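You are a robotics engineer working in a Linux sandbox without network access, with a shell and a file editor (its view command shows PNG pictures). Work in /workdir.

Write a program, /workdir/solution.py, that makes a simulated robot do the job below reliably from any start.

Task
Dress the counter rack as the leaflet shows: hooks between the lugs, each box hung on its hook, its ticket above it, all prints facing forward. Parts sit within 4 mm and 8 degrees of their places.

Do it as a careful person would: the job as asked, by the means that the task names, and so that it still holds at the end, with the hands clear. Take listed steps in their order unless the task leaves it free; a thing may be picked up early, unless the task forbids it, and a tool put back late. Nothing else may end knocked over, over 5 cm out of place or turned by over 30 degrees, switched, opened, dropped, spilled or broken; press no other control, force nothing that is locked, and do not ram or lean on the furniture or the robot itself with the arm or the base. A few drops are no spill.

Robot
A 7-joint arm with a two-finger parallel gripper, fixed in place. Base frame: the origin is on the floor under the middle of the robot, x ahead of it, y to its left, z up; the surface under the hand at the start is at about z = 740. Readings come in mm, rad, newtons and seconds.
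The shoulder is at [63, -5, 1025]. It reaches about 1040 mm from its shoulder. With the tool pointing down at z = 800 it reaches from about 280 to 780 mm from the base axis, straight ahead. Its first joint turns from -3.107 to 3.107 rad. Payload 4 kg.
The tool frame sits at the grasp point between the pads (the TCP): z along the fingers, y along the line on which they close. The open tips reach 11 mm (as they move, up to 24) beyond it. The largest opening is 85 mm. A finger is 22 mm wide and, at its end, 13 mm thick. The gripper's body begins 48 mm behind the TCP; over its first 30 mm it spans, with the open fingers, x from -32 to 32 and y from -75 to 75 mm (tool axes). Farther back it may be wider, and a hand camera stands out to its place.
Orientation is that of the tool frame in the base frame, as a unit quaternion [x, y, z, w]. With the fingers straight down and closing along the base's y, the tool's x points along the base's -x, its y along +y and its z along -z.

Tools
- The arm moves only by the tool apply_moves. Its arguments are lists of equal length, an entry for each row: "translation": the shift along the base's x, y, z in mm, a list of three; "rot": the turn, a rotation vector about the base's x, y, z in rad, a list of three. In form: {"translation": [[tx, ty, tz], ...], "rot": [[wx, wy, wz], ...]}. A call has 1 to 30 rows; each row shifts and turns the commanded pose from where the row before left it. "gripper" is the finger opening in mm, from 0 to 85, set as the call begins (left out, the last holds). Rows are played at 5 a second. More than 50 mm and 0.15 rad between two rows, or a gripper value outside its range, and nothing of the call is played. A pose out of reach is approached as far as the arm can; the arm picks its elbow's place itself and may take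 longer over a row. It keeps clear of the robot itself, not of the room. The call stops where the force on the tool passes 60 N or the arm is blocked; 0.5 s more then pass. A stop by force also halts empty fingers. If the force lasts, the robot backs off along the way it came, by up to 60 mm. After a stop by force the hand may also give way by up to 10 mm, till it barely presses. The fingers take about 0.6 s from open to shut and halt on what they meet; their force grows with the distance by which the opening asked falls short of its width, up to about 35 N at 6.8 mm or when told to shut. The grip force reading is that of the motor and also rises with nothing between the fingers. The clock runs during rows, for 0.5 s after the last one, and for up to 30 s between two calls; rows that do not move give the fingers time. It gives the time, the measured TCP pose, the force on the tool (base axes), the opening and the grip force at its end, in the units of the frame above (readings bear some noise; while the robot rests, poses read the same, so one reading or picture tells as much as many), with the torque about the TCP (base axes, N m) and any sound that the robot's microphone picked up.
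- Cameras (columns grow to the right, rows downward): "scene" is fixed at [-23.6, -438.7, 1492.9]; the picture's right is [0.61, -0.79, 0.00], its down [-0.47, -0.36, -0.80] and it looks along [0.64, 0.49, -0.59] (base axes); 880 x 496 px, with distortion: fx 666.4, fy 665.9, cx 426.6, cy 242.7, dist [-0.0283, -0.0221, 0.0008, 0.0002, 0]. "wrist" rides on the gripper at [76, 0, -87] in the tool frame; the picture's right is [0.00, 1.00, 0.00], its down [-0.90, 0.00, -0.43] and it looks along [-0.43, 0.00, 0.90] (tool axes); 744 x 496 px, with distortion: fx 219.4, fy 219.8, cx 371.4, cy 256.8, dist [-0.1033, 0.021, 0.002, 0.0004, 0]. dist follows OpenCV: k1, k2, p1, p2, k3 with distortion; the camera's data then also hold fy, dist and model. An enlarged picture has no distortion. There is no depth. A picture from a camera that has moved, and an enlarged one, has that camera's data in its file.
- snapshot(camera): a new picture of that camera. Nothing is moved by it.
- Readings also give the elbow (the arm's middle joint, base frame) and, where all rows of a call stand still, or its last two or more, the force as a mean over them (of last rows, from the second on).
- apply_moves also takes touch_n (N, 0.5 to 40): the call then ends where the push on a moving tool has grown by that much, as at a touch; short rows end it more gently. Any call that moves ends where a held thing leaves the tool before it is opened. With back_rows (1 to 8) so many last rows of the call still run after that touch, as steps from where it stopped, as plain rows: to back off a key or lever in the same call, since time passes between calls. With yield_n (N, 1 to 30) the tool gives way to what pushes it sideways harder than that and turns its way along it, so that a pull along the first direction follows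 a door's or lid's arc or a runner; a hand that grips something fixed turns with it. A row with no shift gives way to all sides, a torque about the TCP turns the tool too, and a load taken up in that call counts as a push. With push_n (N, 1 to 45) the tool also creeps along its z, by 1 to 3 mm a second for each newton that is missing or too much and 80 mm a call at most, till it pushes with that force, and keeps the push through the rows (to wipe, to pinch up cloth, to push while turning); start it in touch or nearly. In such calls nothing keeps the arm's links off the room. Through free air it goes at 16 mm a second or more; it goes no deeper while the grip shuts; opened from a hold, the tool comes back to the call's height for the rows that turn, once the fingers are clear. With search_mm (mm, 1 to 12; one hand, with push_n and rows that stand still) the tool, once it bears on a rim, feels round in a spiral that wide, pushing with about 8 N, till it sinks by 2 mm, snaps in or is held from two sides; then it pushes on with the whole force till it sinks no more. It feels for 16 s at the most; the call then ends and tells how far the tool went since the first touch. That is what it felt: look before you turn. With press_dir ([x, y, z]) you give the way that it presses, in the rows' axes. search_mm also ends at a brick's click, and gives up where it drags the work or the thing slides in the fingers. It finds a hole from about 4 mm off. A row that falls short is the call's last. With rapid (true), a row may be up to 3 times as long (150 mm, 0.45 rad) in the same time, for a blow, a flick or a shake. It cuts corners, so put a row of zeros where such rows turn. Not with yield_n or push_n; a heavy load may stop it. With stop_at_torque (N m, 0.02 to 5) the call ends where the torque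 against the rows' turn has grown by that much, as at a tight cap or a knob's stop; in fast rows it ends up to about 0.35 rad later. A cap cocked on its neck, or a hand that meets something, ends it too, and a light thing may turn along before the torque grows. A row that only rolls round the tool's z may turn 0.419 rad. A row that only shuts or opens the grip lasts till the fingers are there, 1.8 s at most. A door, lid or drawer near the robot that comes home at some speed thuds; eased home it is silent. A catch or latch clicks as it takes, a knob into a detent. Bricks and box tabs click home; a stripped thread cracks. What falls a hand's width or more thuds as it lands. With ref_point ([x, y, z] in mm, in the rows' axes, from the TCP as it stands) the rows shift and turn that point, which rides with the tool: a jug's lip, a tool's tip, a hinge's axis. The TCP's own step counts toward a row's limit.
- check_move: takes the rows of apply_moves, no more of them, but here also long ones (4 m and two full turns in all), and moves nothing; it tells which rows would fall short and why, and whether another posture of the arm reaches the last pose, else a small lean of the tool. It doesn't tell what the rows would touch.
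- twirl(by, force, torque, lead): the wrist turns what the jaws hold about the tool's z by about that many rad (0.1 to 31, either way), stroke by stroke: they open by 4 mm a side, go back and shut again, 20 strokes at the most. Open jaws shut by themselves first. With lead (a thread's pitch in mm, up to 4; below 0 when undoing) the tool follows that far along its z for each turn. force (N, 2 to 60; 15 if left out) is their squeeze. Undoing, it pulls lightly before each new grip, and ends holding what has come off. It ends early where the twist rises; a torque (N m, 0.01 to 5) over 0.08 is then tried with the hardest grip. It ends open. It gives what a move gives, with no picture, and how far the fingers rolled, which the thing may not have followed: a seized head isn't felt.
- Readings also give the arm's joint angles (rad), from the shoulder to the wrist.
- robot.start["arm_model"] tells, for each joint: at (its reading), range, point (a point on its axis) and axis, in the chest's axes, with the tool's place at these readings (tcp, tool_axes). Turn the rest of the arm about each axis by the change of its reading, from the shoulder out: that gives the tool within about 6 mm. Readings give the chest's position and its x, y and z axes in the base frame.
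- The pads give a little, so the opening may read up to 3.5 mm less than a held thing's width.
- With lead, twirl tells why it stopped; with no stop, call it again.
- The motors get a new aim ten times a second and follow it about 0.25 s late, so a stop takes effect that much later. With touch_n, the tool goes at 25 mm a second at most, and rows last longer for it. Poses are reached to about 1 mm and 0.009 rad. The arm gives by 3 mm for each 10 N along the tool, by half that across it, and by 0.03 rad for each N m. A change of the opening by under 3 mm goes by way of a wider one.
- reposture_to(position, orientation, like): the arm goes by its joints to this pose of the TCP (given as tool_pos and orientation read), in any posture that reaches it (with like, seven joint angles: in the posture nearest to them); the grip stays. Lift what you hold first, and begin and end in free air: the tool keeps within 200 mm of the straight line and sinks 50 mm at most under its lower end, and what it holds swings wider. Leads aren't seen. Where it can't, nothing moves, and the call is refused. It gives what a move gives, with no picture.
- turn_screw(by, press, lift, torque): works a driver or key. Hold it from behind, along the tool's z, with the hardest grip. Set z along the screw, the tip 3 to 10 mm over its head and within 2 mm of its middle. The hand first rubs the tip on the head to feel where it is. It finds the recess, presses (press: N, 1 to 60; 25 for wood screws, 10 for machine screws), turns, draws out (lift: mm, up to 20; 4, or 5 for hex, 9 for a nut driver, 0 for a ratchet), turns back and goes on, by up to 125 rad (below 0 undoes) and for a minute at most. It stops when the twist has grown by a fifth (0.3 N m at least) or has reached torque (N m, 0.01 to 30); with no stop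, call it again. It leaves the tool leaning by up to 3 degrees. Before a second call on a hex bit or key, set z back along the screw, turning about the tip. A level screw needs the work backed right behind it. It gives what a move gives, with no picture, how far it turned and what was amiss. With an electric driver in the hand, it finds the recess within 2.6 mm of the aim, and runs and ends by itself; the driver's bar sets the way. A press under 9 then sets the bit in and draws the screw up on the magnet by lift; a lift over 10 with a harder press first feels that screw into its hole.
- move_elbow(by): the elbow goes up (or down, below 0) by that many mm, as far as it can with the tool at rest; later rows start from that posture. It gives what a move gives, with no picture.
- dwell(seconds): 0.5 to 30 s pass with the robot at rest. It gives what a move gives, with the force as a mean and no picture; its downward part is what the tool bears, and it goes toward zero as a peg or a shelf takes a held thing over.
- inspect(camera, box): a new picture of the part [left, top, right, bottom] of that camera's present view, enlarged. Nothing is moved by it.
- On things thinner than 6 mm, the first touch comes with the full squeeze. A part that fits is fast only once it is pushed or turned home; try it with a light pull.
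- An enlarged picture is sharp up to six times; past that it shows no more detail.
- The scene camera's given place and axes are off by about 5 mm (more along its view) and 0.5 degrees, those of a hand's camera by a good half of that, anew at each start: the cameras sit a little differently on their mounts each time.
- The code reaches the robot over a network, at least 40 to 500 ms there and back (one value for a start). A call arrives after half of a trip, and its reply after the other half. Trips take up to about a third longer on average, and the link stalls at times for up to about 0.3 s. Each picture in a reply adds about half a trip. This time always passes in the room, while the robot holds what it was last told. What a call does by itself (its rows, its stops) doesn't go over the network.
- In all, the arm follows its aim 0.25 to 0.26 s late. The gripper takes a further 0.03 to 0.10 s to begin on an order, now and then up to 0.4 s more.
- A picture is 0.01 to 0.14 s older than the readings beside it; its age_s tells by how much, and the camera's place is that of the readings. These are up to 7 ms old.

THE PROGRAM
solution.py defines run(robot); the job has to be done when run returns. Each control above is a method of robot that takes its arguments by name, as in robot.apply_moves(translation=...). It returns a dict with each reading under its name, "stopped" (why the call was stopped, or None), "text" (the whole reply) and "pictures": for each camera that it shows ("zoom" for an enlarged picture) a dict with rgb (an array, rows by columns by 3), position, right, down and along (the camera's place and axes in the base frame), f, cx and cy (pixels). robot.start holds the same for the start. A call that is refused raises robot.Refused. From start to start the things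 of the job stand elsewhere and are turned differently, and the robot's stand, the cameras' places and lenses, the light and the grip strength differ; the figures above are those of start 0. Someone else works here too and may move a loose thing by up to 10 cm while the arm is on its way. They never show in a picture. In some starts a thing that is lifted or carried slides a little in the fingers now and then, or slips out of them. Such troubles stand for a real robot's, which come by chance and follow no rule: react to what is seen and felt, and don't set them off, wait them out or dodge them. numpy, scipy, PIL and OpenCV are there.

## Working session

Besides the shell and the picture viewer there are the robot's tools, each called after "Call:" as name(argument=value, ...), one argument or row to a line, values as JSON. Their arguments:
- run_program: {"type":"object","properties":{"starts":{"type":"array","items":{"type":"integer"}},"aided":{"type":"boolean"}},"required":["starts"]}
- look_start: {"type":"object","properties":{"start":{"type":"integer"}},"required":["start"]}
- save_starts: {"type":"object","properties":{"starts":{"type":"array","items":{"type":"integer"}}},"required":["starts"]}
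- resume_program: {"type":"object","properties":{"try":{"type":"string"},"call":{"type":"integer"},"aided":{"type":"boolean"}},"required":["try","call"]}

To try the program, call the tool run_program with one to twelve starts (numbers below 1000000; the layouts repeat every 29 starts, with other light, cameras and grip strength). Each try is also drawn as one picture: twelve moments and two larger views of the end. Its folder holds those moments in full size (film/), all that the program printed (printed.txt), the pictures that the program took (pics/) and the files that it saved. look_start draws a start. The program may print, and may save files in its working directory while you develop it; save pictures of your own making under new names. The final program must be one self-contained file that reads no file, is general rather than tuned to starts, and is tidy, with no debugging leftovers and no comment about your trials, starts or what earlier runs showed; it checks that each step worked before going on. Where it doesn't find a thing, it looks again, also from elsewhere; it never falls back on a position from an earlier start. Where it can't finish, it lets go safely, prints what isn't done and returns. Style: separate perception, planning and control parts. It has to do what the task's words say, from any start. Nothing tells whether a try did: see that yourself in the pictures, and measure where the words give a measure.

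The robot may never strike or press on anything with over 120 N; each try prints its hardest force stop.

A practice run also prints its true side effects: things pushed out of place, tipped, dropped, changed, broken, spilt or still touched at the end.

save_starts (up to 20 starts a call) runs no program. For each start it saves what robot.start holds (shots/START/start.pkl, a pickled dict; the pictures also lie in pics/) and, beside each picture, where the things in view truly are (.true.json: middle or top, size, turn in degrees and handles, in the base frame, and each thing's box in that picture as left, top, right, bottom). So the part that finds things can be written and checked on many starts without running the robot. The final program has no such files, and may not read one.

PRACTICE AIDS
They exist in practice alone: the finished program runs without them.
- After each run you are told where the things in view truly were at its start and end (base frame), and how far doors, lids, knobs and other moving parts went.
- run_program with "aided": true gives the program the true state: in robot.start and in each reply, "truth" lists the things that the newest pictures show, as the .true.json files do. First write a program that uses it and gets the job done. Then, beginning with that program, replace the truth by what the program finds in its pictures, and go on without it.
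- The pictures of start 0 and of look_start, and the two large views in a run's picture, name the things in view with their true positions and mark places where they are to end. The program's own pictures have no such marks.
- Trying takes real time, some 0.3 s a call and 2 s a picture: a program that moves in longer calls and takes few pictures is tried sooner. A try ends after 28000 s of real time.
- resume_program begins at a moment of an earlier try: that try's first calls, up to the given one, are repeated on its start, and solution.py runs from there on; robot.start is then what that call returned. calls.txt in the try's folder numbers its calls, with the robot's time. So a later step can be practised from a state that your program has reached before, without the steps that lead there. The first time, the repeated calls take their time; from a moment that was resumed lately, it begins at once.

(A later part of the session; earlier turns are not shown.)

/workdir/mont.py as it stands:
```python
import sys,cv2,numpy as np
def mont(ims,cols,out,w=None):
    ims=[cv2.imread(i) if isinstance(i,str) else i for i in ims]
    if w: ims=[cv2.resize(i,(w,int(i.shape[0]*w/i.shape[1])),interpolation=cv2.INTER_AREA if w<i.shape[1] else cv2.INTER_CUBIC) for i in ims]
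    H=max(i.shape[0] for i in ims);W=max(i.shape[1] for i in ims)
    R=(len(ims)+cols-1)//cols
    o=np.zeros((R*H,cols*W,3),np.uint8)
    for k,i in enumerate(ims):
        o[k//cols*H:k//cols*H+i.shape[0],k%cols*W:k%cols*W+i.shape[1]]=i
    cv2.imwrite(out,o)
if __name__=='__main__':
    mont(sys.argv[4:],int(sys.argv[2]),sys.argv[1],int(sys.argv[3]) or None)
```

Call:
run_program(
  starts=[34,35,37,38,39,40,41,42,43,44,45,46],
)

```text
start 34: the program did not end by itself; ended at 53 s after 27 calls; force stops 0; side effects: none; picture: runs/028_start34/film.png
truly, at the start (base frame, mm): display hook middle [547.0, 314.0, 787.0], turned -61.0 degrees; crayon box middle [578.0, -262.0, 797.0], turned 163.0 degrees; hook ticket middle [723.0, -285.0, 770.0], turned -87.0 degrees; display hook middle [574.0, 267.0, 787.0], turned -61.0 degrees; chalk box middle [489.0, 2.0, 793.0], turned 165.0 degrees; hook ticket middle [756.0, -283.0, 770.0], turned -87.0 degrees; display hook middle [600.0, 219.0, 787.0], turned -61.0 degrees; paper clip box middle [518.0, -91.0, 784.0], turned -68.0 degrees; hook ticket middle [684.0, -286.0, 770.0], turned -87.0 degrees; counter rack middle [669.0, -5.0, 835.0], turned -90.0 degrees
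truly, at the end (base frame, mm): display hook middle [547.0, 314.0, 787.0], turned -61.0 degrees; crayon box middle [578.0, -262.0, 797.0], turned 163.0 degrees; hook ticket middle [723.0, -285.0, 770.0], turned -87.0 degrees; display hook middle [574.0, 267.0, 787.0], turned -61.0 degrees; chalk box middle [489.0, 2.0, 793.0], turned 165.0 degrees; hook ticket middle [756.0, -283.0, 770.0], turned -87.0 degrees; display hook middle [600.0, 219.0, 787.0], turned -61.0 degrees; paper clip box middle [518.0, -91.0, 784.0], turned -68.0 degrees; hook ticket middle [684.0, -286.0, 770.0], turned -87.0 degrees; number two tile middle [480.0, 477.0, 776.0], turned -90.0 degrees; hook holder middle [591.0, 276.0, 768.0], turned -61.0 degrees; number one tile middle [552.0, 503.0, 776.0], turned -90.0 degrees; number five tile middle [480.0, 529.0, 776.0], turned -90.0 degrees; number nine tile middle [552.0, 555.0, 776.0], turned -90.0 degrees; number three tile middle [480.0, 581.0, 776.0], turned -90.0 degrees; tile holder middle [516.0, 555.0, 750.0], turned -90.0 degrees

start 35: the program did not end by itself; ended at 71 s after 29 calls; force stops 0; side effects: none; picture: runs/028_start35/film.png
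truly, at the start (base frame, mm): display hook middle [261.0, 400.0, 787.0], turned -45.0 degrees; crayon box middle [566.0, 78.0, 797.0], turned -29.0 degrees; hook ticket middle [730.0, 85.0, 770.0], turned -35.0 degrees; display hook middle [299.0, 362.0, 787.0], turned -45.0 degrees; chalk box middle [374.0, 266.0, 793.0], turned 56.0 degrees; hook ticket middle [750.0, 112.0, 770.0], turned -35.0 degrees; display hook middle [337.0, 324.0, 787.0], turned -45.0 degrees; paper clip box middle [464.0, 222.0, 784.0], turned 176.0 degrees; hook ticket middle [708.0, 53.0, 770.0], turned -35.0 degrees; hook holder middle [312.0, 376.0, 768.0], turned -45.0 degrees; counter rack middle [582.0, 292.0, 835.0], turned -45.0 degrees; number two tile middle [108.0, 500.0, 776.0], turned -45.0 degrees
truly, at the end (base frame, mm): display hook middle [261.0, 400.0, 787.0], turned -45.0 degrees; crayon box middle [566.0, 78.0, 797.0], turned -29.0 degrees; hook ticket middle [730.0, 85.0, 770.0], turned -35.0 degrees; display hook middle [299.0, 362.0, 787.0], turned -45.0 degrees; chalk box middle [374.0, 266.0, 793.0], turned 56.0 degrees; hook ticket middle [750.0, 112.0, 770.0], turned -35.0 degrees; display hook middle [337.0, 324.0, 787.0], turned -45.0 degrees; paper clip box middle [464.0, 222.0, 784.0], turned 176.0 degrees; hook ticket middle [708.0, 53.0, 770.0], turned -35.0 degrees; hook holder middle [312.0, 376.0, 768.0], turned -45.0 degrees; number two tile middle [108.0, 500.0, 776.0], turned -45.0 degrees; number one tile middle [141.0, 569.0, 776.0], turned -45.0 degrees; number five tile middle [71.0, 537.0, 776.0], turned -45.0 degrees; number nine tile middle [104.0, 606.0, 776.0], turned -45.0 degrees; number three tile middle [35.0, 573.0, 776.0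], turned -45.0 degrees; tile holder middle [78.0, 581.0, 750.0], turned -45.0 degrees

start 37: the program ran to its end; ended at 3142 s after 909 calls; force stops 0; side effects: none; picture: runs/028_start37/film.png
truly, at the start (base frame, mm): display hook middle [586.0, -161.0, 787.0], turned -111.0 degrees; crayon box middle [223.0, -469.0, 797.0], turned -80.0 degrees; hook ticket middle [352.0, -679.0, 770.0], turned -153.0 degrees; display hook middle [567.0, -211.0, 787.0], turned -111.0 degrees; chalk box middle [391.0, -332.0, 793.0], turned 175.0 degrees; hook ticket middle [368.0, -709.0, 770.0], turned -153.0 degrees; display hook middle [548.0, -261.0, 787.0], turned -111.0 degrees; paper clip box middle [324.0, -413.0, 784.0], turned -147.0 degrees; hook ticket middle [335.0, -644.0, 770.0], turned -153.0 degrees; hook holder middle [585.0, -218.0, 768.0], turned -111.0 degrees; counter rack middle [469.0, -476.0, 835.0], turned -135.0 degrees; number two tile middle [677.0, -2.0, 776.0], turned -135.0 degrees
truly, at the end (base frame, mm): display hook middle [462.0, -470.0, 915.0], turned -135.0 degrees; crayon box middle [522.0, -402.0, 849.0], turned -135.0 degrees; hook ticket middle [547.0, -426.0, 954.0], turned -135.0 degrees; display hook middle [398.0, -534.0, 915.0], turned -135.0 degrees; chalk box middle [458.0, -466.0, 853.0], turned -135.0 degrees; hook ticket middle [483.0, -491.0, 954.0], turned -135.0 degrees; display hook middle [526.0, -406.0, 915.0], turned -135.0 degrees; paper clip box middle [395.0, -530.0, 862.0], turned -135.0 degrees; hook ticket middle [144.0, -520.0, 741.0], turned 92.0 degrees; counter rack middle [469.0, -476.0, 835.0], turned -135.0 degrees; hook holder middle [582.0, -217.0, 768.0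], turned -111.0 degrees
Looking again: a part slipped from the fingers
Looking again: no free route
Looking again: a part slipped from the fingers
Looking again: a part slipped from the fingers
Looking again: no free route
Looking again: no free route
Looking again: out of sight or out of reach: blue ticket
Looking again: a part slipped from the fingers
Looking again: out of sight or out of reach: blue ticket
Looking again: no free route
Looking again: no free route
Looking again: no free route
Not done: blue ticket

start 38: the simulator could not run this start; take another

start 39: the program ran to its end; ended at 1293 s after 410 calls; force stops 0; side effects: none; picture: runs/028_start39/film.png
truly, at the start (base frame, mm): display hook middle [281.0, 282.0, 787.0], turned -49.0 degrees; crayon box middle [526.0, 97.0, 797.0], turned -24.0 degrees; hook ticket middle [720.0, 43.0, 770.0], turned -19.0 degrees; display hook middle [316.0, 241.0, 787.0], turned -49.0 degrees; chalk box middle [505.0, 200.0, 793.0], turned -26.0 degrees; hook ticket middle [731.0, 75.0, 770.0], turned -19.0 degrees; display hook middle [352.0, 200.0, 787.0], turned -49.0 degrees; paper clip box middle [413.0, 133.0, 784.0], turned -33.0 degrees; hook ticket middle [708.0, 7.0, 770.0], turned -19.0 degrees; counter rack middle [582.0, 292.0, 835.0], turned -45.0 degrees; hook holder middle [331.0, 254.0, 768.0], turned -49.0 degrees; ticket holder middle [720.0, 42.0, 749.0], turned -19.0 degrees
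truly, at the end (base frame, mm): display hook middle [512.0, 349.0, 915.0], turned -45.0 degrees; crayon box middle [509.0, 346.0, 849.0], turned -45.0 degrees; hook ticket middle [533.0, 370.0, 954.0], turned -46.0 degrees; display hook middle [576.0, 285.0, 915.0], turned -45.0 degrees; chalk box middle [572.0, 281.0, 853.0], turned -45.0 degrees; hook ticket middle [596.0, 307.0, 954.0], turned -45.0 degrees; display hook middle [639.0, 222.0, 915.0], turned -45.0 degrees; paper clip box middle [636.0, 218.0, 862.0], turned -45.0 degrees; hook ticket middle [660.0, 243.0, 954.0], turned -45.0 degrees; hook holder middle [330.0, 254.0, 768.0], turned -49.0 degrees; counter rack middle [582.0, 292.0, 835.0], turned -45.0 degrees
The rack is dressed.

start 40: the program ran to its end; ended at 1254 s after 400 calls; force stops 0; side effects: none; picture: runs/028_start40/film.png
truly, at the start (base frame, mm): display hook middle [574.0, 342.0, 787.0], turned -110.0 degrees; crayon box middle [550.0, -146.0, 797.0], turned -35.0 degrees; hook ticket middle [663.0, -231.0, 770.0], turned -73.0 degrees; display hook middle [556.0, 291.0, 787.0], turned -110.0 degrees; chalk box middle [499.0, 96.0, 793.0], turned -42.0 degrees; hook ticket middle [695.0, -221.0, 770.0], turned -73.0 degrees; display hook middle [538.0, 240.0, 787.0], turned -110.0 degrees; paper clip box middle [496.0, -17.0, 784.0], turned -113.0 degrees; hook ticket middle [626.0, -242.0, 770.0], turned -73.0 degrees; ticket holder middle [661.0, -231.0, 749.0], turned -73.0 degrees; counter rack middle [669.0, -5.0, 835.0], turned -90.0 degrees; pen carton middle [465.0, -495.0, 748.0], turned -6.0 degrees
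truly, at the end (base frame, mm): display hook middle [659.0, -94.0, 915.0], turned -90.0 degrees; crayon box middle [655.0, 86.0, 849.0], turned -90.0 degrees; hook ticket middle [689.0, 86.0, 954.0], turned -90.0 degrees; display hook middle [659.0, -4.0, 915.0], turned -90.0 degrees; chalk box middle [654.0, -4.0, 853.0], turned -90.0 degrees; hook ticket middle [688.0, -4.0, 954.0], turned -90.0 degrees; display hook middle [659.0, 86.0, 915.0], turned -90.0 degrees; paper clip box middle [654.0, -94.0, 862.0], turned -89.0 degrees; hook ticket middle [689.0, -93.0, 954.0], turned -90.0 degrees; counter rack middle [668.0, -5.0, 835.0], turned -90.0 degrees
The rack is dressed.

start 41: the program did not end by itself; ended at 85 s after 33 calls; force stops 0; side effects: none; picture: runs/028_start41/film.png
truly, at the start (base frame, mm): display hook middle [696.0, -192.0, 787.0], turned -121.0 degrees; crayon box middle [330.0, -417.0, 797.0], turned 13.0 degrees; hook ticket middle [340.0, -624.0, 770.0], turned -164.0 degrees; display hook middle [668.0, -239.0, 787.0], turned -121.0 degrees; chalk box middle [511.0, -244.0, 793.0], turned -148.0 degrees; hook ticket middle [350.0, -657.0, 770.0], turned -164.0 degrees; display hook middle [640.0, -285.0, 787.0], turned -121.0 degrees; paper clip box middle [434.0, -404.0, 784.0], turned -164.0 degrees; hook ticket middle [330.0, -588.0, 770.0], turned -164.0 degrees; counter rack middle [540.0, -476.0, 835.0], turned -135.0 degrees; hook holder middle [685.0, -249.0, 768.0], turned -121.0 degrees; ticket holder middle [340.0, -623.0, 749.0], turned -164.0 degrees
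truly, at the end (base frame, mm): display hook middle [696.0, -192.0, 787.0], turned -121.0 degrees; crayon box middle [330.0, -417.0, 797.0], turned 13.0 degrees; hook ticket middle [340.0, -624.0, 770.0], turned -164.0 degrees; display hook middle [668.0, -239.0, 787.0], turned -121.0 degrees; chalk box middle [511.0, -244.0, 793.0], turned -148.0 degrees; hook ticket middle [350.0, -657.0, 770.0], turned -164.0 degrees; display hook middle [640.0, -285.0, 787.0], turned -121.0 degrees; paper clip box middle [434.0, -404.0, 784.0], turned -164.0 degrees; hook ticket middle [330.0, -588.0, 770.0], turned -164.0 degrees; hook holder middle [685.0, -249.0, 768.0], turned -121.0 degrees; counter rack middle [540.0, -476.0, 835.0], turned -135.0 degrees

start 42: the program ran to its end; ended at 4448 s after 995 calls; force stops 0; side effects: none; picture: runs/028_start42/film.png
truly, at the start (base frame, mm): display hook middle [88.0, 584.0, 787.0], turned -38.0 degrees; crayon box middle [395.0, 251.0, 797.0], turned -16.0 degrees; hook ticket middle [589.0, 257.0, 770.0], turned -67.0 degrees; display hook middle [130.0, 550.0, 787.0], turned -38.0 degrees; chalk box middle [244.0, 353.0, 793.0], turned -23.0 degrees; hook ticket middle [619.0, 270.0, 770.0], turned -67.0 degrees; display hook middle [172.0, 517.0, 787.0], turned -38.0 degrees; paper clip box middle [315.0, 311.0, 784.0], turned -10.0 degrees; hook ticket middle [553.0, 242.0, 770.0], turned -67.0 degrees; ticket holder middle [587.0, 257.0, 749.0], turned -67.0 degrees; counter rack middle [406.0, 469.0, 835.0], turned -45.0 degrees; pen carton middle [608.0, -21.0, 748.0], turned 39.0 degrees
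truly, at the end (base frame, mm): display hook middle [449.0, 412.0, 922.0], turned -45.0 degrees; crayon box middle [332.0, 523.0, 849.0], turned -45.0 degrees; hook ticket middle [356.0, 547.0, 954.0], turned -46.0 degrees; display hook middle [335.0, 526.0, 915.0], turned -45.0 degrees; chalk box middle [395.0, 460.0, 853.0], turned -45.0 degrees; hook ticket middle [419.0, 484.0, 954.0], turned -45.0 degrees; display hook middle [398.0, 463.0, 915.0], turned -45.0 degrees; paper clip box middle [315.0, 311.0, 784.0], turned -10.0 degrees; hook ticket middle [553.0, 242.0, 770.0], turned -67.0 degrees; counter rack middle [406.0, 469.0, 835.0], turned -45.0 degrees; hook holder middle [141.0, 564.0, 768.0], turned -39.0 degrees
Looking again: a part slipped from the fingers
Looking again: out of sight or out of reach: right hook
Looking again: out of sight or out of reach: right hook
Looking again: out of sight or out of reach: right hook
Looking again: out of sight or out of reach: right hook
Not done: right hook, blue box, blue ticket

start 43: the simulator could not run this start; take another

start 44: the simulator could not run this start; take another

start 45: the program ran to its end; ended at 1498 s after 419 calls; force stops 0; side effects: none; picture: runs/028_start45/film.png
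truly, at the start (base frame, mm): display hook middle [480.0, 433.0, 787.0], turned -105.0 degrees; crayon box middle [436.0, -4.0, 797.0], turned -75.0 degrees; hook ticket middle [739.0, -122.0, 770.0], turned -120.0 degrees; display hook middle [466.0, 380.0, 787.0], turned -105.0 degrees; chalk box middle [467.0, 248.0, 793.0], turned -142.0 degrees; hook ticket middle [768.0, -139.0, 770.0], turned -120.0 degrees; display hook middle [452.0, 328.0, 787.0], turned -105.0 degrees; paper clip box middle [483.0, 80.0, 784.0], turned -84.0 degrees; hook ticket middle [706.0, -103.0, 770.0], turned -120.0 degrees; hook holder middle [484.0, 375.0, 768.0], turned -105.0 degrees
truly, at the end (base frame, mm): display hook middle [659.0, 55.0, 915.0], turned -90.0 degrees; crayon box middle [654.0, 236.0, 849.0], turned -90.0 degrees; hook ticket middle [688.0, 236.0, 954.0], turned -90.0 degrees; display hook middle [659.0, 146.0, 915.0], turned -90.0 degrees; chalk box middle [653.0, 146.0, 853.0], turned -90.0 degrees; hook ticket middle [689.0, 145.0, 954.0], turned -89.0 degrees; display hook middle [659.0, 236.0, 915.0], turned -90.0 degrees; paper clip box middle [654.0, 55.0, 862.0], turned -91.0 degrees; hook ticket middle [688.0, 55.0, 954.0], turned -90.0 degrees; counter rack middle [668.0, 145.0, 835.0], turned -90.0 degrees; hook holder middle [484.0, 376.0, 768.0], turned -106.0 degrees
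The rack is dressed.

start 46: the program ran to its end; ended at 1171 s after 383 calls; force stops 0; side effects: none; picture: runs/028_start46/film.png
truly, at the start (base frame, mm): display hook middle [539.0, 478.0, 787.0], turned -69.0 degrees; crayon box middle [528.0, 14.0, 797.0], turned -94.0 degrees; hook ticket middle [680.0, -113.0, 770.0], turned -101.0 degrees; display hook middle [559.0, 428.0, 787.0], turned -69.0 degrees; chalk box middle [545.0, 288.0, 793.0], turned -98.0 degrees; hook ticket middle [713.0, -120.0, 770.0], turned -101.0 degrees; display hook middle [578.0, 377.0, 787.0], turned -69.0 degrees; paper clip box middle [538.0, 157.0, 784.0], turned -58.0 degrees; hook ticket middle [643.0, -106.0, 770.0], turned -101.0 degrees; counter rack middle [668.0, 145.0, 835.0], turned -90.0 degrees; hook holder middle [577.0, 435.0, 768.0], turned -69.0 degrees
truly, at the end (base frame, mm): display hook middle [659.0, 236.0, 915.0], turned -90.0 degrees; crayon box middle [654.0, 236.0, 849.0], turned -90.0 degrees; hook ticket middle [688.0, 236.0, 954.0], turned -90.0 degrees; display hook middle [659.0, 55.0, 915.0], turned -90.0 degrees; chalk box middle [654.0, 146.0, 853.0], turned -90.0 degrees; hook ticket middle [688.0, 145.0, 954.0], turned -90.0 degrees; display hook middle [659.0, 146.0, 915.0], turned -90.0 degrees; paper clip box middle [655.0, 55.0, 862.0], turned -90.0 degrees; hook ticket middle [688.0, 56.0, 954.0], turned -90.0 degrees; counter rack middle [668.0, 145.0, 835.0], turned -90.0 degrees
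The rack is dressed.
```

```bash
cd /workdir; free -m; nproc; cat /sys/fs/cgroup/memory.max /sys/fs/cgroup/memory.peak /sys/fs/cgroup/memory.events 2>/dev/null; dmesg 2>/dev/null | tail -5; for s in 34 35 41; do echo == $s; ls runs/028_start$s; cat runs/028_start$s/printed.txt | tail -5; tail -3 runs/028_start$s/log.txt | cut -c1-170; tail -2 runs/028_start$s/calls.txt | cut -c1-170; done; ls runs/028_start38 runs/028_start43; grep -h ^END runs/028*/log.txt | cut -c1-200; df -h /workdir | tail -1
```

```text
               total        used        free      shared  buff/cache   available
Mem:            3987         239        3852          13          38        3747
Swap:              0           0           0
2
== 34
calls.txt
film
film.png
fits.pkl
log.txt
pics
printed.txt
refits.pkl
solution.py
views.pkl
   tint green box 4 1 0.6 1.0 -0.03
   tint green box 5 1 0.38 1.0 -0.03
   tint green box 7 -1 0.32 1.0 0.42
26 52.6 s dwell
27 52.7 s inspect
== 35
calls.txt
film
film.png
log.txt
pics
printed.txt
refits.pkl
solution.py
views.pkl
      picture 8 f=476 real 99
  RACK again 0.91 0.82 [ 0.6 -0.3 -0. ] [-0.   0.   0.2] 
SEEK red box False [(0.89, '[ 141. -185.   88.] yaw 16 down [-0.01  0.01 -1.  ]'), (0.87, '[ 140. -185.   88.] yaw -164 down [-0.01 -0.   -1.  ]'), (0.16, '[251. -74.  88
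28 70.2 s dwell
29 70.5 s inspect
== 41
calls.txt
film
film.png
fits.pkl
log.txt
pics
printed.txt
refits.pkl
solution.py
views.pkl
    fit green box pics [9, 10] score 0.76 sup 0.88 moved [-0. -0. -0.] [0. 0. 0.] 
   tint green box 9 1 0.4 1.0 0.77
   tint green box 10 1 0.25 1.0 0.47
32 85.3 s dwell
33 85.3 s inspect
runs/028_start38:
fits.pkl
log.txt
pics
printed.txt
refits.pkl
solution.py
views.pkl

runs/028_start43:
log.txt
pics
printed.txt
refits.pkl
solution.py
views.pkl
END 3141.9 real 6425 [('blue ticket', 20)]
END 1292.8 real 3138 []
END 1253.5 real 2954 []
END 4447.7 real 8383 [('right hook', 21), ('blue box', 0), ('blue ticket', 0)]
END 1497.3 real 3093 []
END 1171.0 real 2798 []
/dev/vda        252G  2.9G   79G   4% /
```

```bash
cd /workdir; for s in 37 42; do echo == $s; grep "^PART\|^TROUBLE\|^NO GRIP\|^DROP\|^END\|REFUS\|LOST" runs/028_start$s/log.txt | cut -c1-170 | tail -n +1; done
```

```text
== 37
PART right hook [-270. -112.   56.] yaw 25 down [ 0.  0. -1.] y+11+ tip [  2.7   0.  -13.7] 
PART middle hook [-320. -133.   56.] yaw 25 down [ 0.   -0.01 -1.  ] y+0+ tip [  0.   0. -14.] 
PART left hook [-221.  -89.   56.] yaw 25 down [-0. -0. -1.] y+0+ tip [  0.   0. -14.] 
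PART green box [ -48. -179.   80.] yaw -51 down [ 0. -0. -1.] x+23+ tip [  0.    3.8 -31.2] 
PART red box [ 168. -202.   88.] yaw 54 down [-0.  0. -1.] x+23+ tip [  0.    3.8 -31.2] 
PART blue box [  57. -170.   62.] yaw -12 down [-0.  0. -1.] x+11+ tip [  0.    2.  -31.8] 
PART blue ticket [214.   1.  19.] yaw -18 down [ 0.   -0.04 -1.  ] x+68+ tip [-0.  -3.2 21.3] 
      LOST t=706.3 at [208.6 -20.3 220.4] miss [0. 0. 0.] 0.000 F [ 0.4  0.1 -0.2] gap 0.0  stopped in row 6: the held thing left the tool; the commanded pose is now the 
TROUBLE a part slipped from the fingers
PART blue ticket [232.  -5.  20.] yaw -18 down [-0.  1.  0.] x+101+ tip [-0.  -1.  19.8] 
TROUBLE no free route
PART blue ticket [ 228. -188.    1.] yaw -135 down [-0.  1. -0.] x+90+ tip [ 0.  1. 20.] 
      LOST t=1243.6 at [ 241.7 -202.5  180.9] miss [0. 0. 0.] 0.000 F [0.  0.8 3.3] gap 0.0  stopped in row 7: the held thing left the tool; the commanded pose is now the
TROUBLE a part slipped from the fingers
PART blue ticket [ 220. -183.    1.] yaw -135 down [ 0.  1. -0.] x+90+ tip [ 0.  1. 20.] 
      LOST t=1438.0 at [ 268.5 -142.7  214.3] miss [0. 0. 0.] 0.000 F [-0.2  0.4 -0.2] gap 0.3  the held thing left the tool; the commanded pose is now the measured one h
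TROUBLE a part slipped from the fingers
PART blue ticket [ 218. -164.    1.] yaw -119 down [ 0. -1.  0.] x-135+ tip [ 0.   7.1 12.9] REST [  14. -200.   34.] yaw -90 down [-0.    0.37  0.93]
TROUBLE no free route
PART red ticket [228.  38.  19.] yaw -16 down [-0.    0.1  -0.99] x+11+ tip [0.  2.1 9.2] 
PART green ticket [237.  71.  18.] yaw -16 down [ 0.   -0.05 -1.  ] x+11+ tip [0.  2.1 9.2] 
PART blue ticket [ 253. -213.    1.] yaw -136 down [ 0. -1.  0.] x-135+ tip [ 0.   7.1 12.9] REST [  13. -200.   34.] yaw -90 down [-0.    0.37  0.93]
TROUBLE no free route
NO GRIP blue ticket [ 251. -213.   -1.] yaw -136 down [ 0.02 -1.    0.02]
TROUBLE out of sight or out of reach: blue ticket
PART blue ticket [ 252. -213.    1.] yaw -136 down [ 0. -1.  0.] x-135+ tip [ 0.   7.1 12.9] REST [  14. -200.   34.] yaw -90 down [-0.    0.37  0.93]
      LOST t=2300.8 at [ 251.2 -214.8   36.8] miss [0. 0. 0.] 0.000 F [-0.2 -0.7 -0.2] gap 0.0  
TROUBLE a part slipped from the fingers
NO GRIP blue ticket False
TROUBLE out of sight or out of reach: blue ticket
PART blue ticket [ 254. -218.    1.] yaw -136 down [ 0. -1.  0.] x-135+ tip [ 0.   7.1 12.9] REST [  14. -200.   34.] yaw -90 down [-0.    0.37  0.93]
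TROUBLE no free route
PART blue ticket [ 254. -213.    1.] yaw -136 down [-0. -1. -0.] x-135+ tip [ 0.   7.1 12.9] REST [  14. -200.   34.] yaw -90 down [-0.    0.37  0.93]
TROUBLE no free route
PART blue ticket [ 253. -212.    1.] yaw -136 down [ 0. -1.  0.] x-135+ tip [ 0.   7.1 12.9] REST [  14. -200.   34.] yaw -90 down [-0.    0.37  0.93]
TROUBLE no free route
      LOST t=2908.8 at [ 254.1 -214.1   66.1] miss [0. 0. 0.] 0.000 F [ 0.4  0.1 -1.1] gap 0.0  stopped in row 1: the held thing left the tool; the commanded pose is now 
END 3141.9 real 6425 [('blue ticket', 20)]
== 42
PART middle hook [-202. -122.   56.] yaw 7 down [ 0.   -0.01 -1.  ] y+0+ tip [  0.   0. -14.] 
PART left hook [-256. -129.   56.] yaw 6 down [ 0.   -0.01 -1.  ] y+0+ tip [  0.   0. -14.] 
PART right hook [-310. -135.   56.] yaw 6 down [-0.   -0.01 -1.  ] y+0+ tip [  0.   0. -14.] 
      LOST t=371.5 at [ 89.5  -0.1 269.4] miss [0. 0. 0.] 0.000 F [ 0.7  0.2 -0.8] gap 0.0  
TROUBLE a part slipped from the fingers
NO GRIP right hook False
TROUBLE out of sight or out of reach: right hook
NO GRIP right hook False
TROUBLE out of sight or out of reach: right hook
NO GRIP right hook False
TROUBLE out of sight or out of reach: right hook
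NO GRIP right hook False
TROUBLE out of sight or out of reach: right hook
PART green box [ -32. -220.   80.] yaw 21 down [ 0.  0. -1.] x+11+ tip [  0.    1.2 -27.9] 
PART red box [ 147. -185.   88.] yaw 29 down [ 0. -0. -1.] x+11+ tip [  0.    2.  -31.8] 
PART red ticket [279. -44.  19.] yaw -22 down [ 0.    0.05 -1.  ] x+23+ tip [0.  4.2 9.8] 
PART green ticket [292. -11.  18.] yaw -22 down [-0.   -0.05 -1.  ] x+23+ tip [0.  4.2 9.8] 
END 4447.7 real 8383 [('right hook', 21), ('blue box', 0), ('blue ticket', 0)]
```

```bash
cd /workdir; cat tmp/sheet.py | head -30; cat dev.py | head -60; awk '/LOST t=371/,/NO GRIP/' runs/028_start42/log.txt | grep -v "swing\|move" | cut -c1-250 | head -60
```

```text
import sys; sys.path.insert(0,'/workdir')
from dev import *
V=views_of(sys.argv[1]); cols,w=int(sys.argv[2]),int(sys.argv[3]); ims=[]
for n in eval(sys.argv[4]):
    if n in V:
        i=V[n]['pic']['rgb'][:,:,::-1].copy(); cv2.putText(i,str(n),(5,30),0,1,(0,255,255),2); ims.append(i)
mont(ims,cols,'/workdir/tmp/m.jpg',w); print(len(V),'ok')
import glob,pickle,json,os,sys,time,re
import numpy as np, cv2
from mont import mont
np.set_printoptions(suppress=True,precision=2,linewidth=200)
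G={}
def load(g,upto='y'):
    global G; G=g; g['keep_fit']=lambda *a:None
    for f in sorted(glob.glob('/workdir/src/[a-y]_*.py')):
        if os.path.basename(f)[0]<=upto: exec(compile(open(f).read(),f,'exec'),g)
def draw(view,shape,place,img=None,col=(255,0,255),text=None):
    if img is None: img=view.rgb[:,:,::-1].copy()
    P=G['apply'](place,shape.edges_seen(G['apply'](G['inverse'](place),view.eye))[0])
    for u in view.project(P[view.sees(P)]):
        cv2.circle(img,(int(u[0]*16),int(u[1]*16)),18,col,-1,cv2.LINE_AA,4)
    if text: cv2.putText(img,text,(5,28),0,.9,(0,255,255),2)
    return img
def views_of(run):
    out={}
    with open(f'/workdir/runs/{run}/views.pkl','rb') as f:
        while True:
            try: d=pickle.load(f)
            except EOFError: break
            d['pic']['rgb']=cv2.imdecode(d['pic']['rgb'],1); out[d['n']]=d
    return out
def mkview(d,corr=None,grey=None):
    v=G['View'](d['pic'],d['correction'] if corr is None else corr,grey if grey is not None else d.get('grey')); v.tool=d['tool']
    if v.tool is not None: v.hand=G['placed'](G['hand_outline'](d['gap']),v.tool)
    v.n=d['n']; return v
def tpose(t, local): return G['pose'](t['centre'], [0, 0, np.radians(t['yaw'])]) @ G['pose'](local)
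      LOST t=371.5 at [ 89.5  -0.1 269.4] miss [0. 0. 0.] 0.000 F [ 0.7  0.2 -0.8] gap 0.0  
TROUBLE a part slipped from the fingers
NO GRIP right hook False
```

```bash
cd /workdir; grep -n "LOST t=371" runs/028_start42/log.txt; awk '/PART right hook/,/LOST t=371/' runs/028_start42/log.txt | tail -12 | cut -c1-200;  awk 'f;/LOST t=371/{f=1}' runs/028_start42/log.txt | grep -v "swing\|move t" | cut -c1-230 | head -60
```

```text
153:      LOST t=371.5 at [ 89.5  -0.1 269.4] miss [0. 0. 0.] 0.000 F [ 0.7  0.2 -0.8] gap 0.0  
      move t=339.1 at [-309.4 -137.3  114.7] miss [ 0.1  0.3 -1. ] 0.009 F [-0.4 -0.8 -0.2] gap 30.5  
      move t=342.7 at [-310.8 -137.9   65.9] miss [-1.8 -0.2  0.2] 0.003 F [-0.1 -1.2  0.8] gap 30.5 {'touch_n': 4.0} 
      picture 23 f=772 real 1529
    fit right hook pics [23] score 0.60 sup 0.90 moved [-0.4 -0.   0. ] [0.  0.3 0.2] 
      move t=349.6 at [-310.1 -137.1   66.2] miss [-0.4 -0.4  0.4] 0.003 F [-0.2 -0.2 -0.1] gap 30.5 {'touch_n': 4.0} 
      grip t=352.3 at [-309.4 -136.5   66.2] miss [0. 0. 0.] 0.000 F [-0.6 -0.6  0.1] gap 14.8 0 
      grip t=354.8 at [-309.4 -136.5   66.2] miss [0. 0. 0.] 0.000 F [ 0.1 -0.3 -0.3] gap 14.8 0 
      move t=357.7 at [-310.  -137.   109.6] miss [-0.8 -0.  -0.6] 0.003 F [-0.8  0.6  0.1] gap 14.8  
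      picture 24 f=862 real 1566
    held right hook pics [24] score 0.61 sup 0.89 moved [ 0.4 -0.1  0.8] [-0.3 -0.7 -0.4] 
      move t=366.9 at [-309.4 -135.6  244.7] miss [1.4 0.5 0.3] 0.000 F [ 0.5  1.4 -0.8] gap 14.8  
      LOST t=371.5 at [ 89.5  -0.1 269.4] miss [0. 0. 0.] 0.000 F [ 0.7  0.2 -0.8] gap 0.0  
TROUBLE a part slipped from the fingers
NO GRIP right hook False
TROUBLE out of sight or out of reach: right hook
      grip t=383.9 at [  -1.8 -281.   323. ] miss [0. 0. 0.] 0.000 F [-0.7 -0.3 -0.1] gap 84.7 85 
      picture 25 f=473 real 1629
      picture 26 f=367 real 1644
      picture 27 f=474 real 1655
      picture 28 f=474 real 1670
      picture 29 f=475 real 1682
  RACK again 0.93 0.95 [-0.2  0.3 -0. ] [-0. -0.  0.] 
    fit red box pics [26, 27, 28, 29] score 0.85 sup 0.95 moved [0.2 0.1 0. ] [0. 0. 0.] 
    fit green box pics [25, 26, 27, 28, 29] score 0.91 sup 0.96 moved [ 0.5  0.  -0. ] [-0. -0.  0.] 
    fit blue box pics [26, 27, 28, 29] score 0.86 sup 0.97 moved [ 0.3  0.  -0. ] [-0. -0. -0.] 
    fit hook holder pics [25, 26, 27] score 0.93 sup 0.98 moved [ 0.  -0.7 -0. ] [-0.   0.  -0.1] 
    fit ticket holder pics [26, 27, 28, 29] score 0.87 sup 0.98 moved [-0.2 -0.2 -0.1] [ 0.1  0.2 -0.1] 
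      picture 30 f=749 real 1732
    fit red ticket pics [27, 28, 29, 30] score 0.78 sup 0.98 moved [-0.1  0.   0. ] [-0.2  0.  -0. ] 
    fit green ticket pics [27, 28, 29, 30] score 0.59 sup 0.99 moved [-0.1  0.3 -0.1] [0.1 0.3 0.1] 
    fit blue ticket pics [26, 27, 28, 29, 30] score 0.67 sup 0.95 moved [ 0.   0.3 -0. ] [0.2 0.2 0. ] 
      picture 31 f=1090 real 1763
      picture 32 f=1090 real 1795
    fit right hook pics [31, 32] score 0.12 sup 0.14 moved [-1.   6.  -0.1] [ 2.8 -1.3 -0.1] 
  JUDGE right hook not there
SEEK right hook False [(0.31, '[-341. -144.   56.] yaw 96 down [-0.01  0.   -1.  ]'), (0.28, '[-344. -131.   56.] yaw 108 down [ 0.    0.01 -1.  ]'), (0.25, '[-346. -139.   56.] yaw 4 down [ 0.  0. -1.]'), (0.22, '[-345. -134.   5
SEEK right hook True [(0.47, '[76. 53. 17.] yaw 87 down [-0.46  0.89  0.03]'), (0.4, '[58. 52. 18.] yaw -87 down [0.5  0.86 0.05]'), (0.37, '[-14.  49.  23.] yaw -93 down [ 0.49  0.7  -0.52]'), (0.36, '[44. 52. 20.] yaw 93 down [-
      picture 33 f=1264 real 1897
      picture 34 f=1269 real 1921
    fit right hook pics [33, 34] score 0.27 sup 0.24 moved [-0.  -0.5 -0.9] [-0.4 -2.4 -0.6] 
    fit right hook pics [33, 34] score 0.29 sup 0.22 moved [-0.1 -0.  -0.5] [ 0.  -0.   0.3] 
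    fit right hook pics [33, 34] score 0.36 sup 0.39 moved [-0.3  0.2  0.5] [ 0.2 -1.4 -2.4] 
    fit right hook pics [33, 34] score 0.32 sup 0.28 moved [0.1 0.5 0. ] [ 0.5  0.2 -0.5] 
    fit right hook pics [33, 34] score 0.35 sup 0.34 moved [ 0.4 -0.4  0.2] [0.2 0.5 1.2] 
    fit right hook pics [33, 34] score 0.35 sup 0.34 moved [-0.  -0.5  0.1] [0.  0.  0.7] 
    fit right hook pics [33, 34] score 0.34 sup 0.29 moved [0.2 0.1 0.4] [-2.4  0.1  1.3] 
    fit right hook pics [33, 34] score 0.34 sup 0.29 moved [-0.   0.2  0.1] [-1.8 -0.2  0.3] 
SEEK right hook True [(0.56, '[-415.   76.   43.] yaw -174 down [-0.1  -0.31 -0.95]'), (0.53, '[-421.   86.   27.] yaw 13 down [ 0.21 -0.58  0.78]'), (0.5, '[-422.   87.   27.] yaw 15 down [ 0.24 -0.42  0.87]'), (0.48, '[-423.   8
      picture 35 f=1269 real 2129
      picture 36 f=1257 real 2154
    fit right hook pics [35, 36] score 0.47 sup 0.40 moved [-0.4 -1.5  0.6] [2.6 0.7 0.8] 
    fit right hook pics [35, 36] score 0.48 sup 0.45 moved [ 0.2 -1.7 -0.3] [ 2.6 -0.3 -1. ] 
    fit right hook pics [35, 36] score 0.48 sup 0.45 moved [ 0.1 -0.9 -0.6] [ 0.6 -0.4 -0. ] 
    fit right hook pics [35, 36] score 0.44 sup 0.34 moved [-0.1 -0.   0.3] [1.2 2.5 0.3] 
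    fit right hook pics [35, 36] score 0.45 sup 0.34 moved [-0.   0.1  0.3] [0.5 0.2 0.2] 
    fit right hook pics [35, 36] score 0.45 sup 0.35 moved [-0.1  0.3  0.9] [-0.8  0.3  1.6] 
    fit right hook pics [35, 36] score 0.45 sup 0.34 moved [-0.  -0.2  0.9] [ 0.1 -0.   0.2] 
    fit right hook pics [35, 36] score 0.45 sup 0.41 moved [-0.4  0.1 -0.1] [-0.5 -0.3  1.2] 
    fit right hook pics [35, 36] score 0.44 sup 0.41 moved [-0.1 -0.1  0. ] [-0.1 -0.   0.2] 
    fit right hook pics [35, 36] score 0.47 sup 0.35 moved [0.8 0.2 0.4] [ 0.  -0.1 -2.1] 
    fit right hook pics [35, 36] score 0.45 sup 0.35 moved [-0.2  0.2 -0.2] [-1.8  0.   1.7] 
      picture 37 f=1200 real 2232
      picture 38 f=1265 real 2253
    fit right hook pics [37, 38] score 0.49 sup 0.29 moved [ 0.1  2.5 -1.2] [ 2.7  4.  -2.8] 
    fit right hook pics [37, 38] score 0.56 sup 0.34 moved [0.3 0.6 0.1] [ 6.8  0.6 -2.9] 
    fit right hook pics [37, 38] score 0.55 sup 0.36 moved [ 0.  -0.  -0.1] [ 0.6 -0.  -0. ] 
    fit right hook pics [37, 38] score 0.56 sup 0.37 moved [-0.2 -0.4  0.1] [ 1.3 -0.6 -0.7] 
    fit right hook pics [37, 38] score 0.60 sup 0.44 moved [-0.2  0.3 -0.2] [-0.8 -0.6  1.8] 
    fit right hook pics [37, 38] score 0.60 sup 0.43 moved [-0.2 -0.2  0.1] [-1.5  0.5  0.6] 
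    fit right hook pics [37, 38] score 0.60 sup 0.38 moved [-0.  -1.4  0.3] [0.2 0.4 0.3] 
    fit right hook pics [37, 38] score 0.59 sup 0.39 moved [-0.1 -0.5 -0. ] [ 0.9 -0.  -0.1] 
    fit right hook pics [37, 38] score 0.52 sup 0.28 moved [ 0.1  0.5 -0.7] [-1.  -0.5 -0.4] 
```

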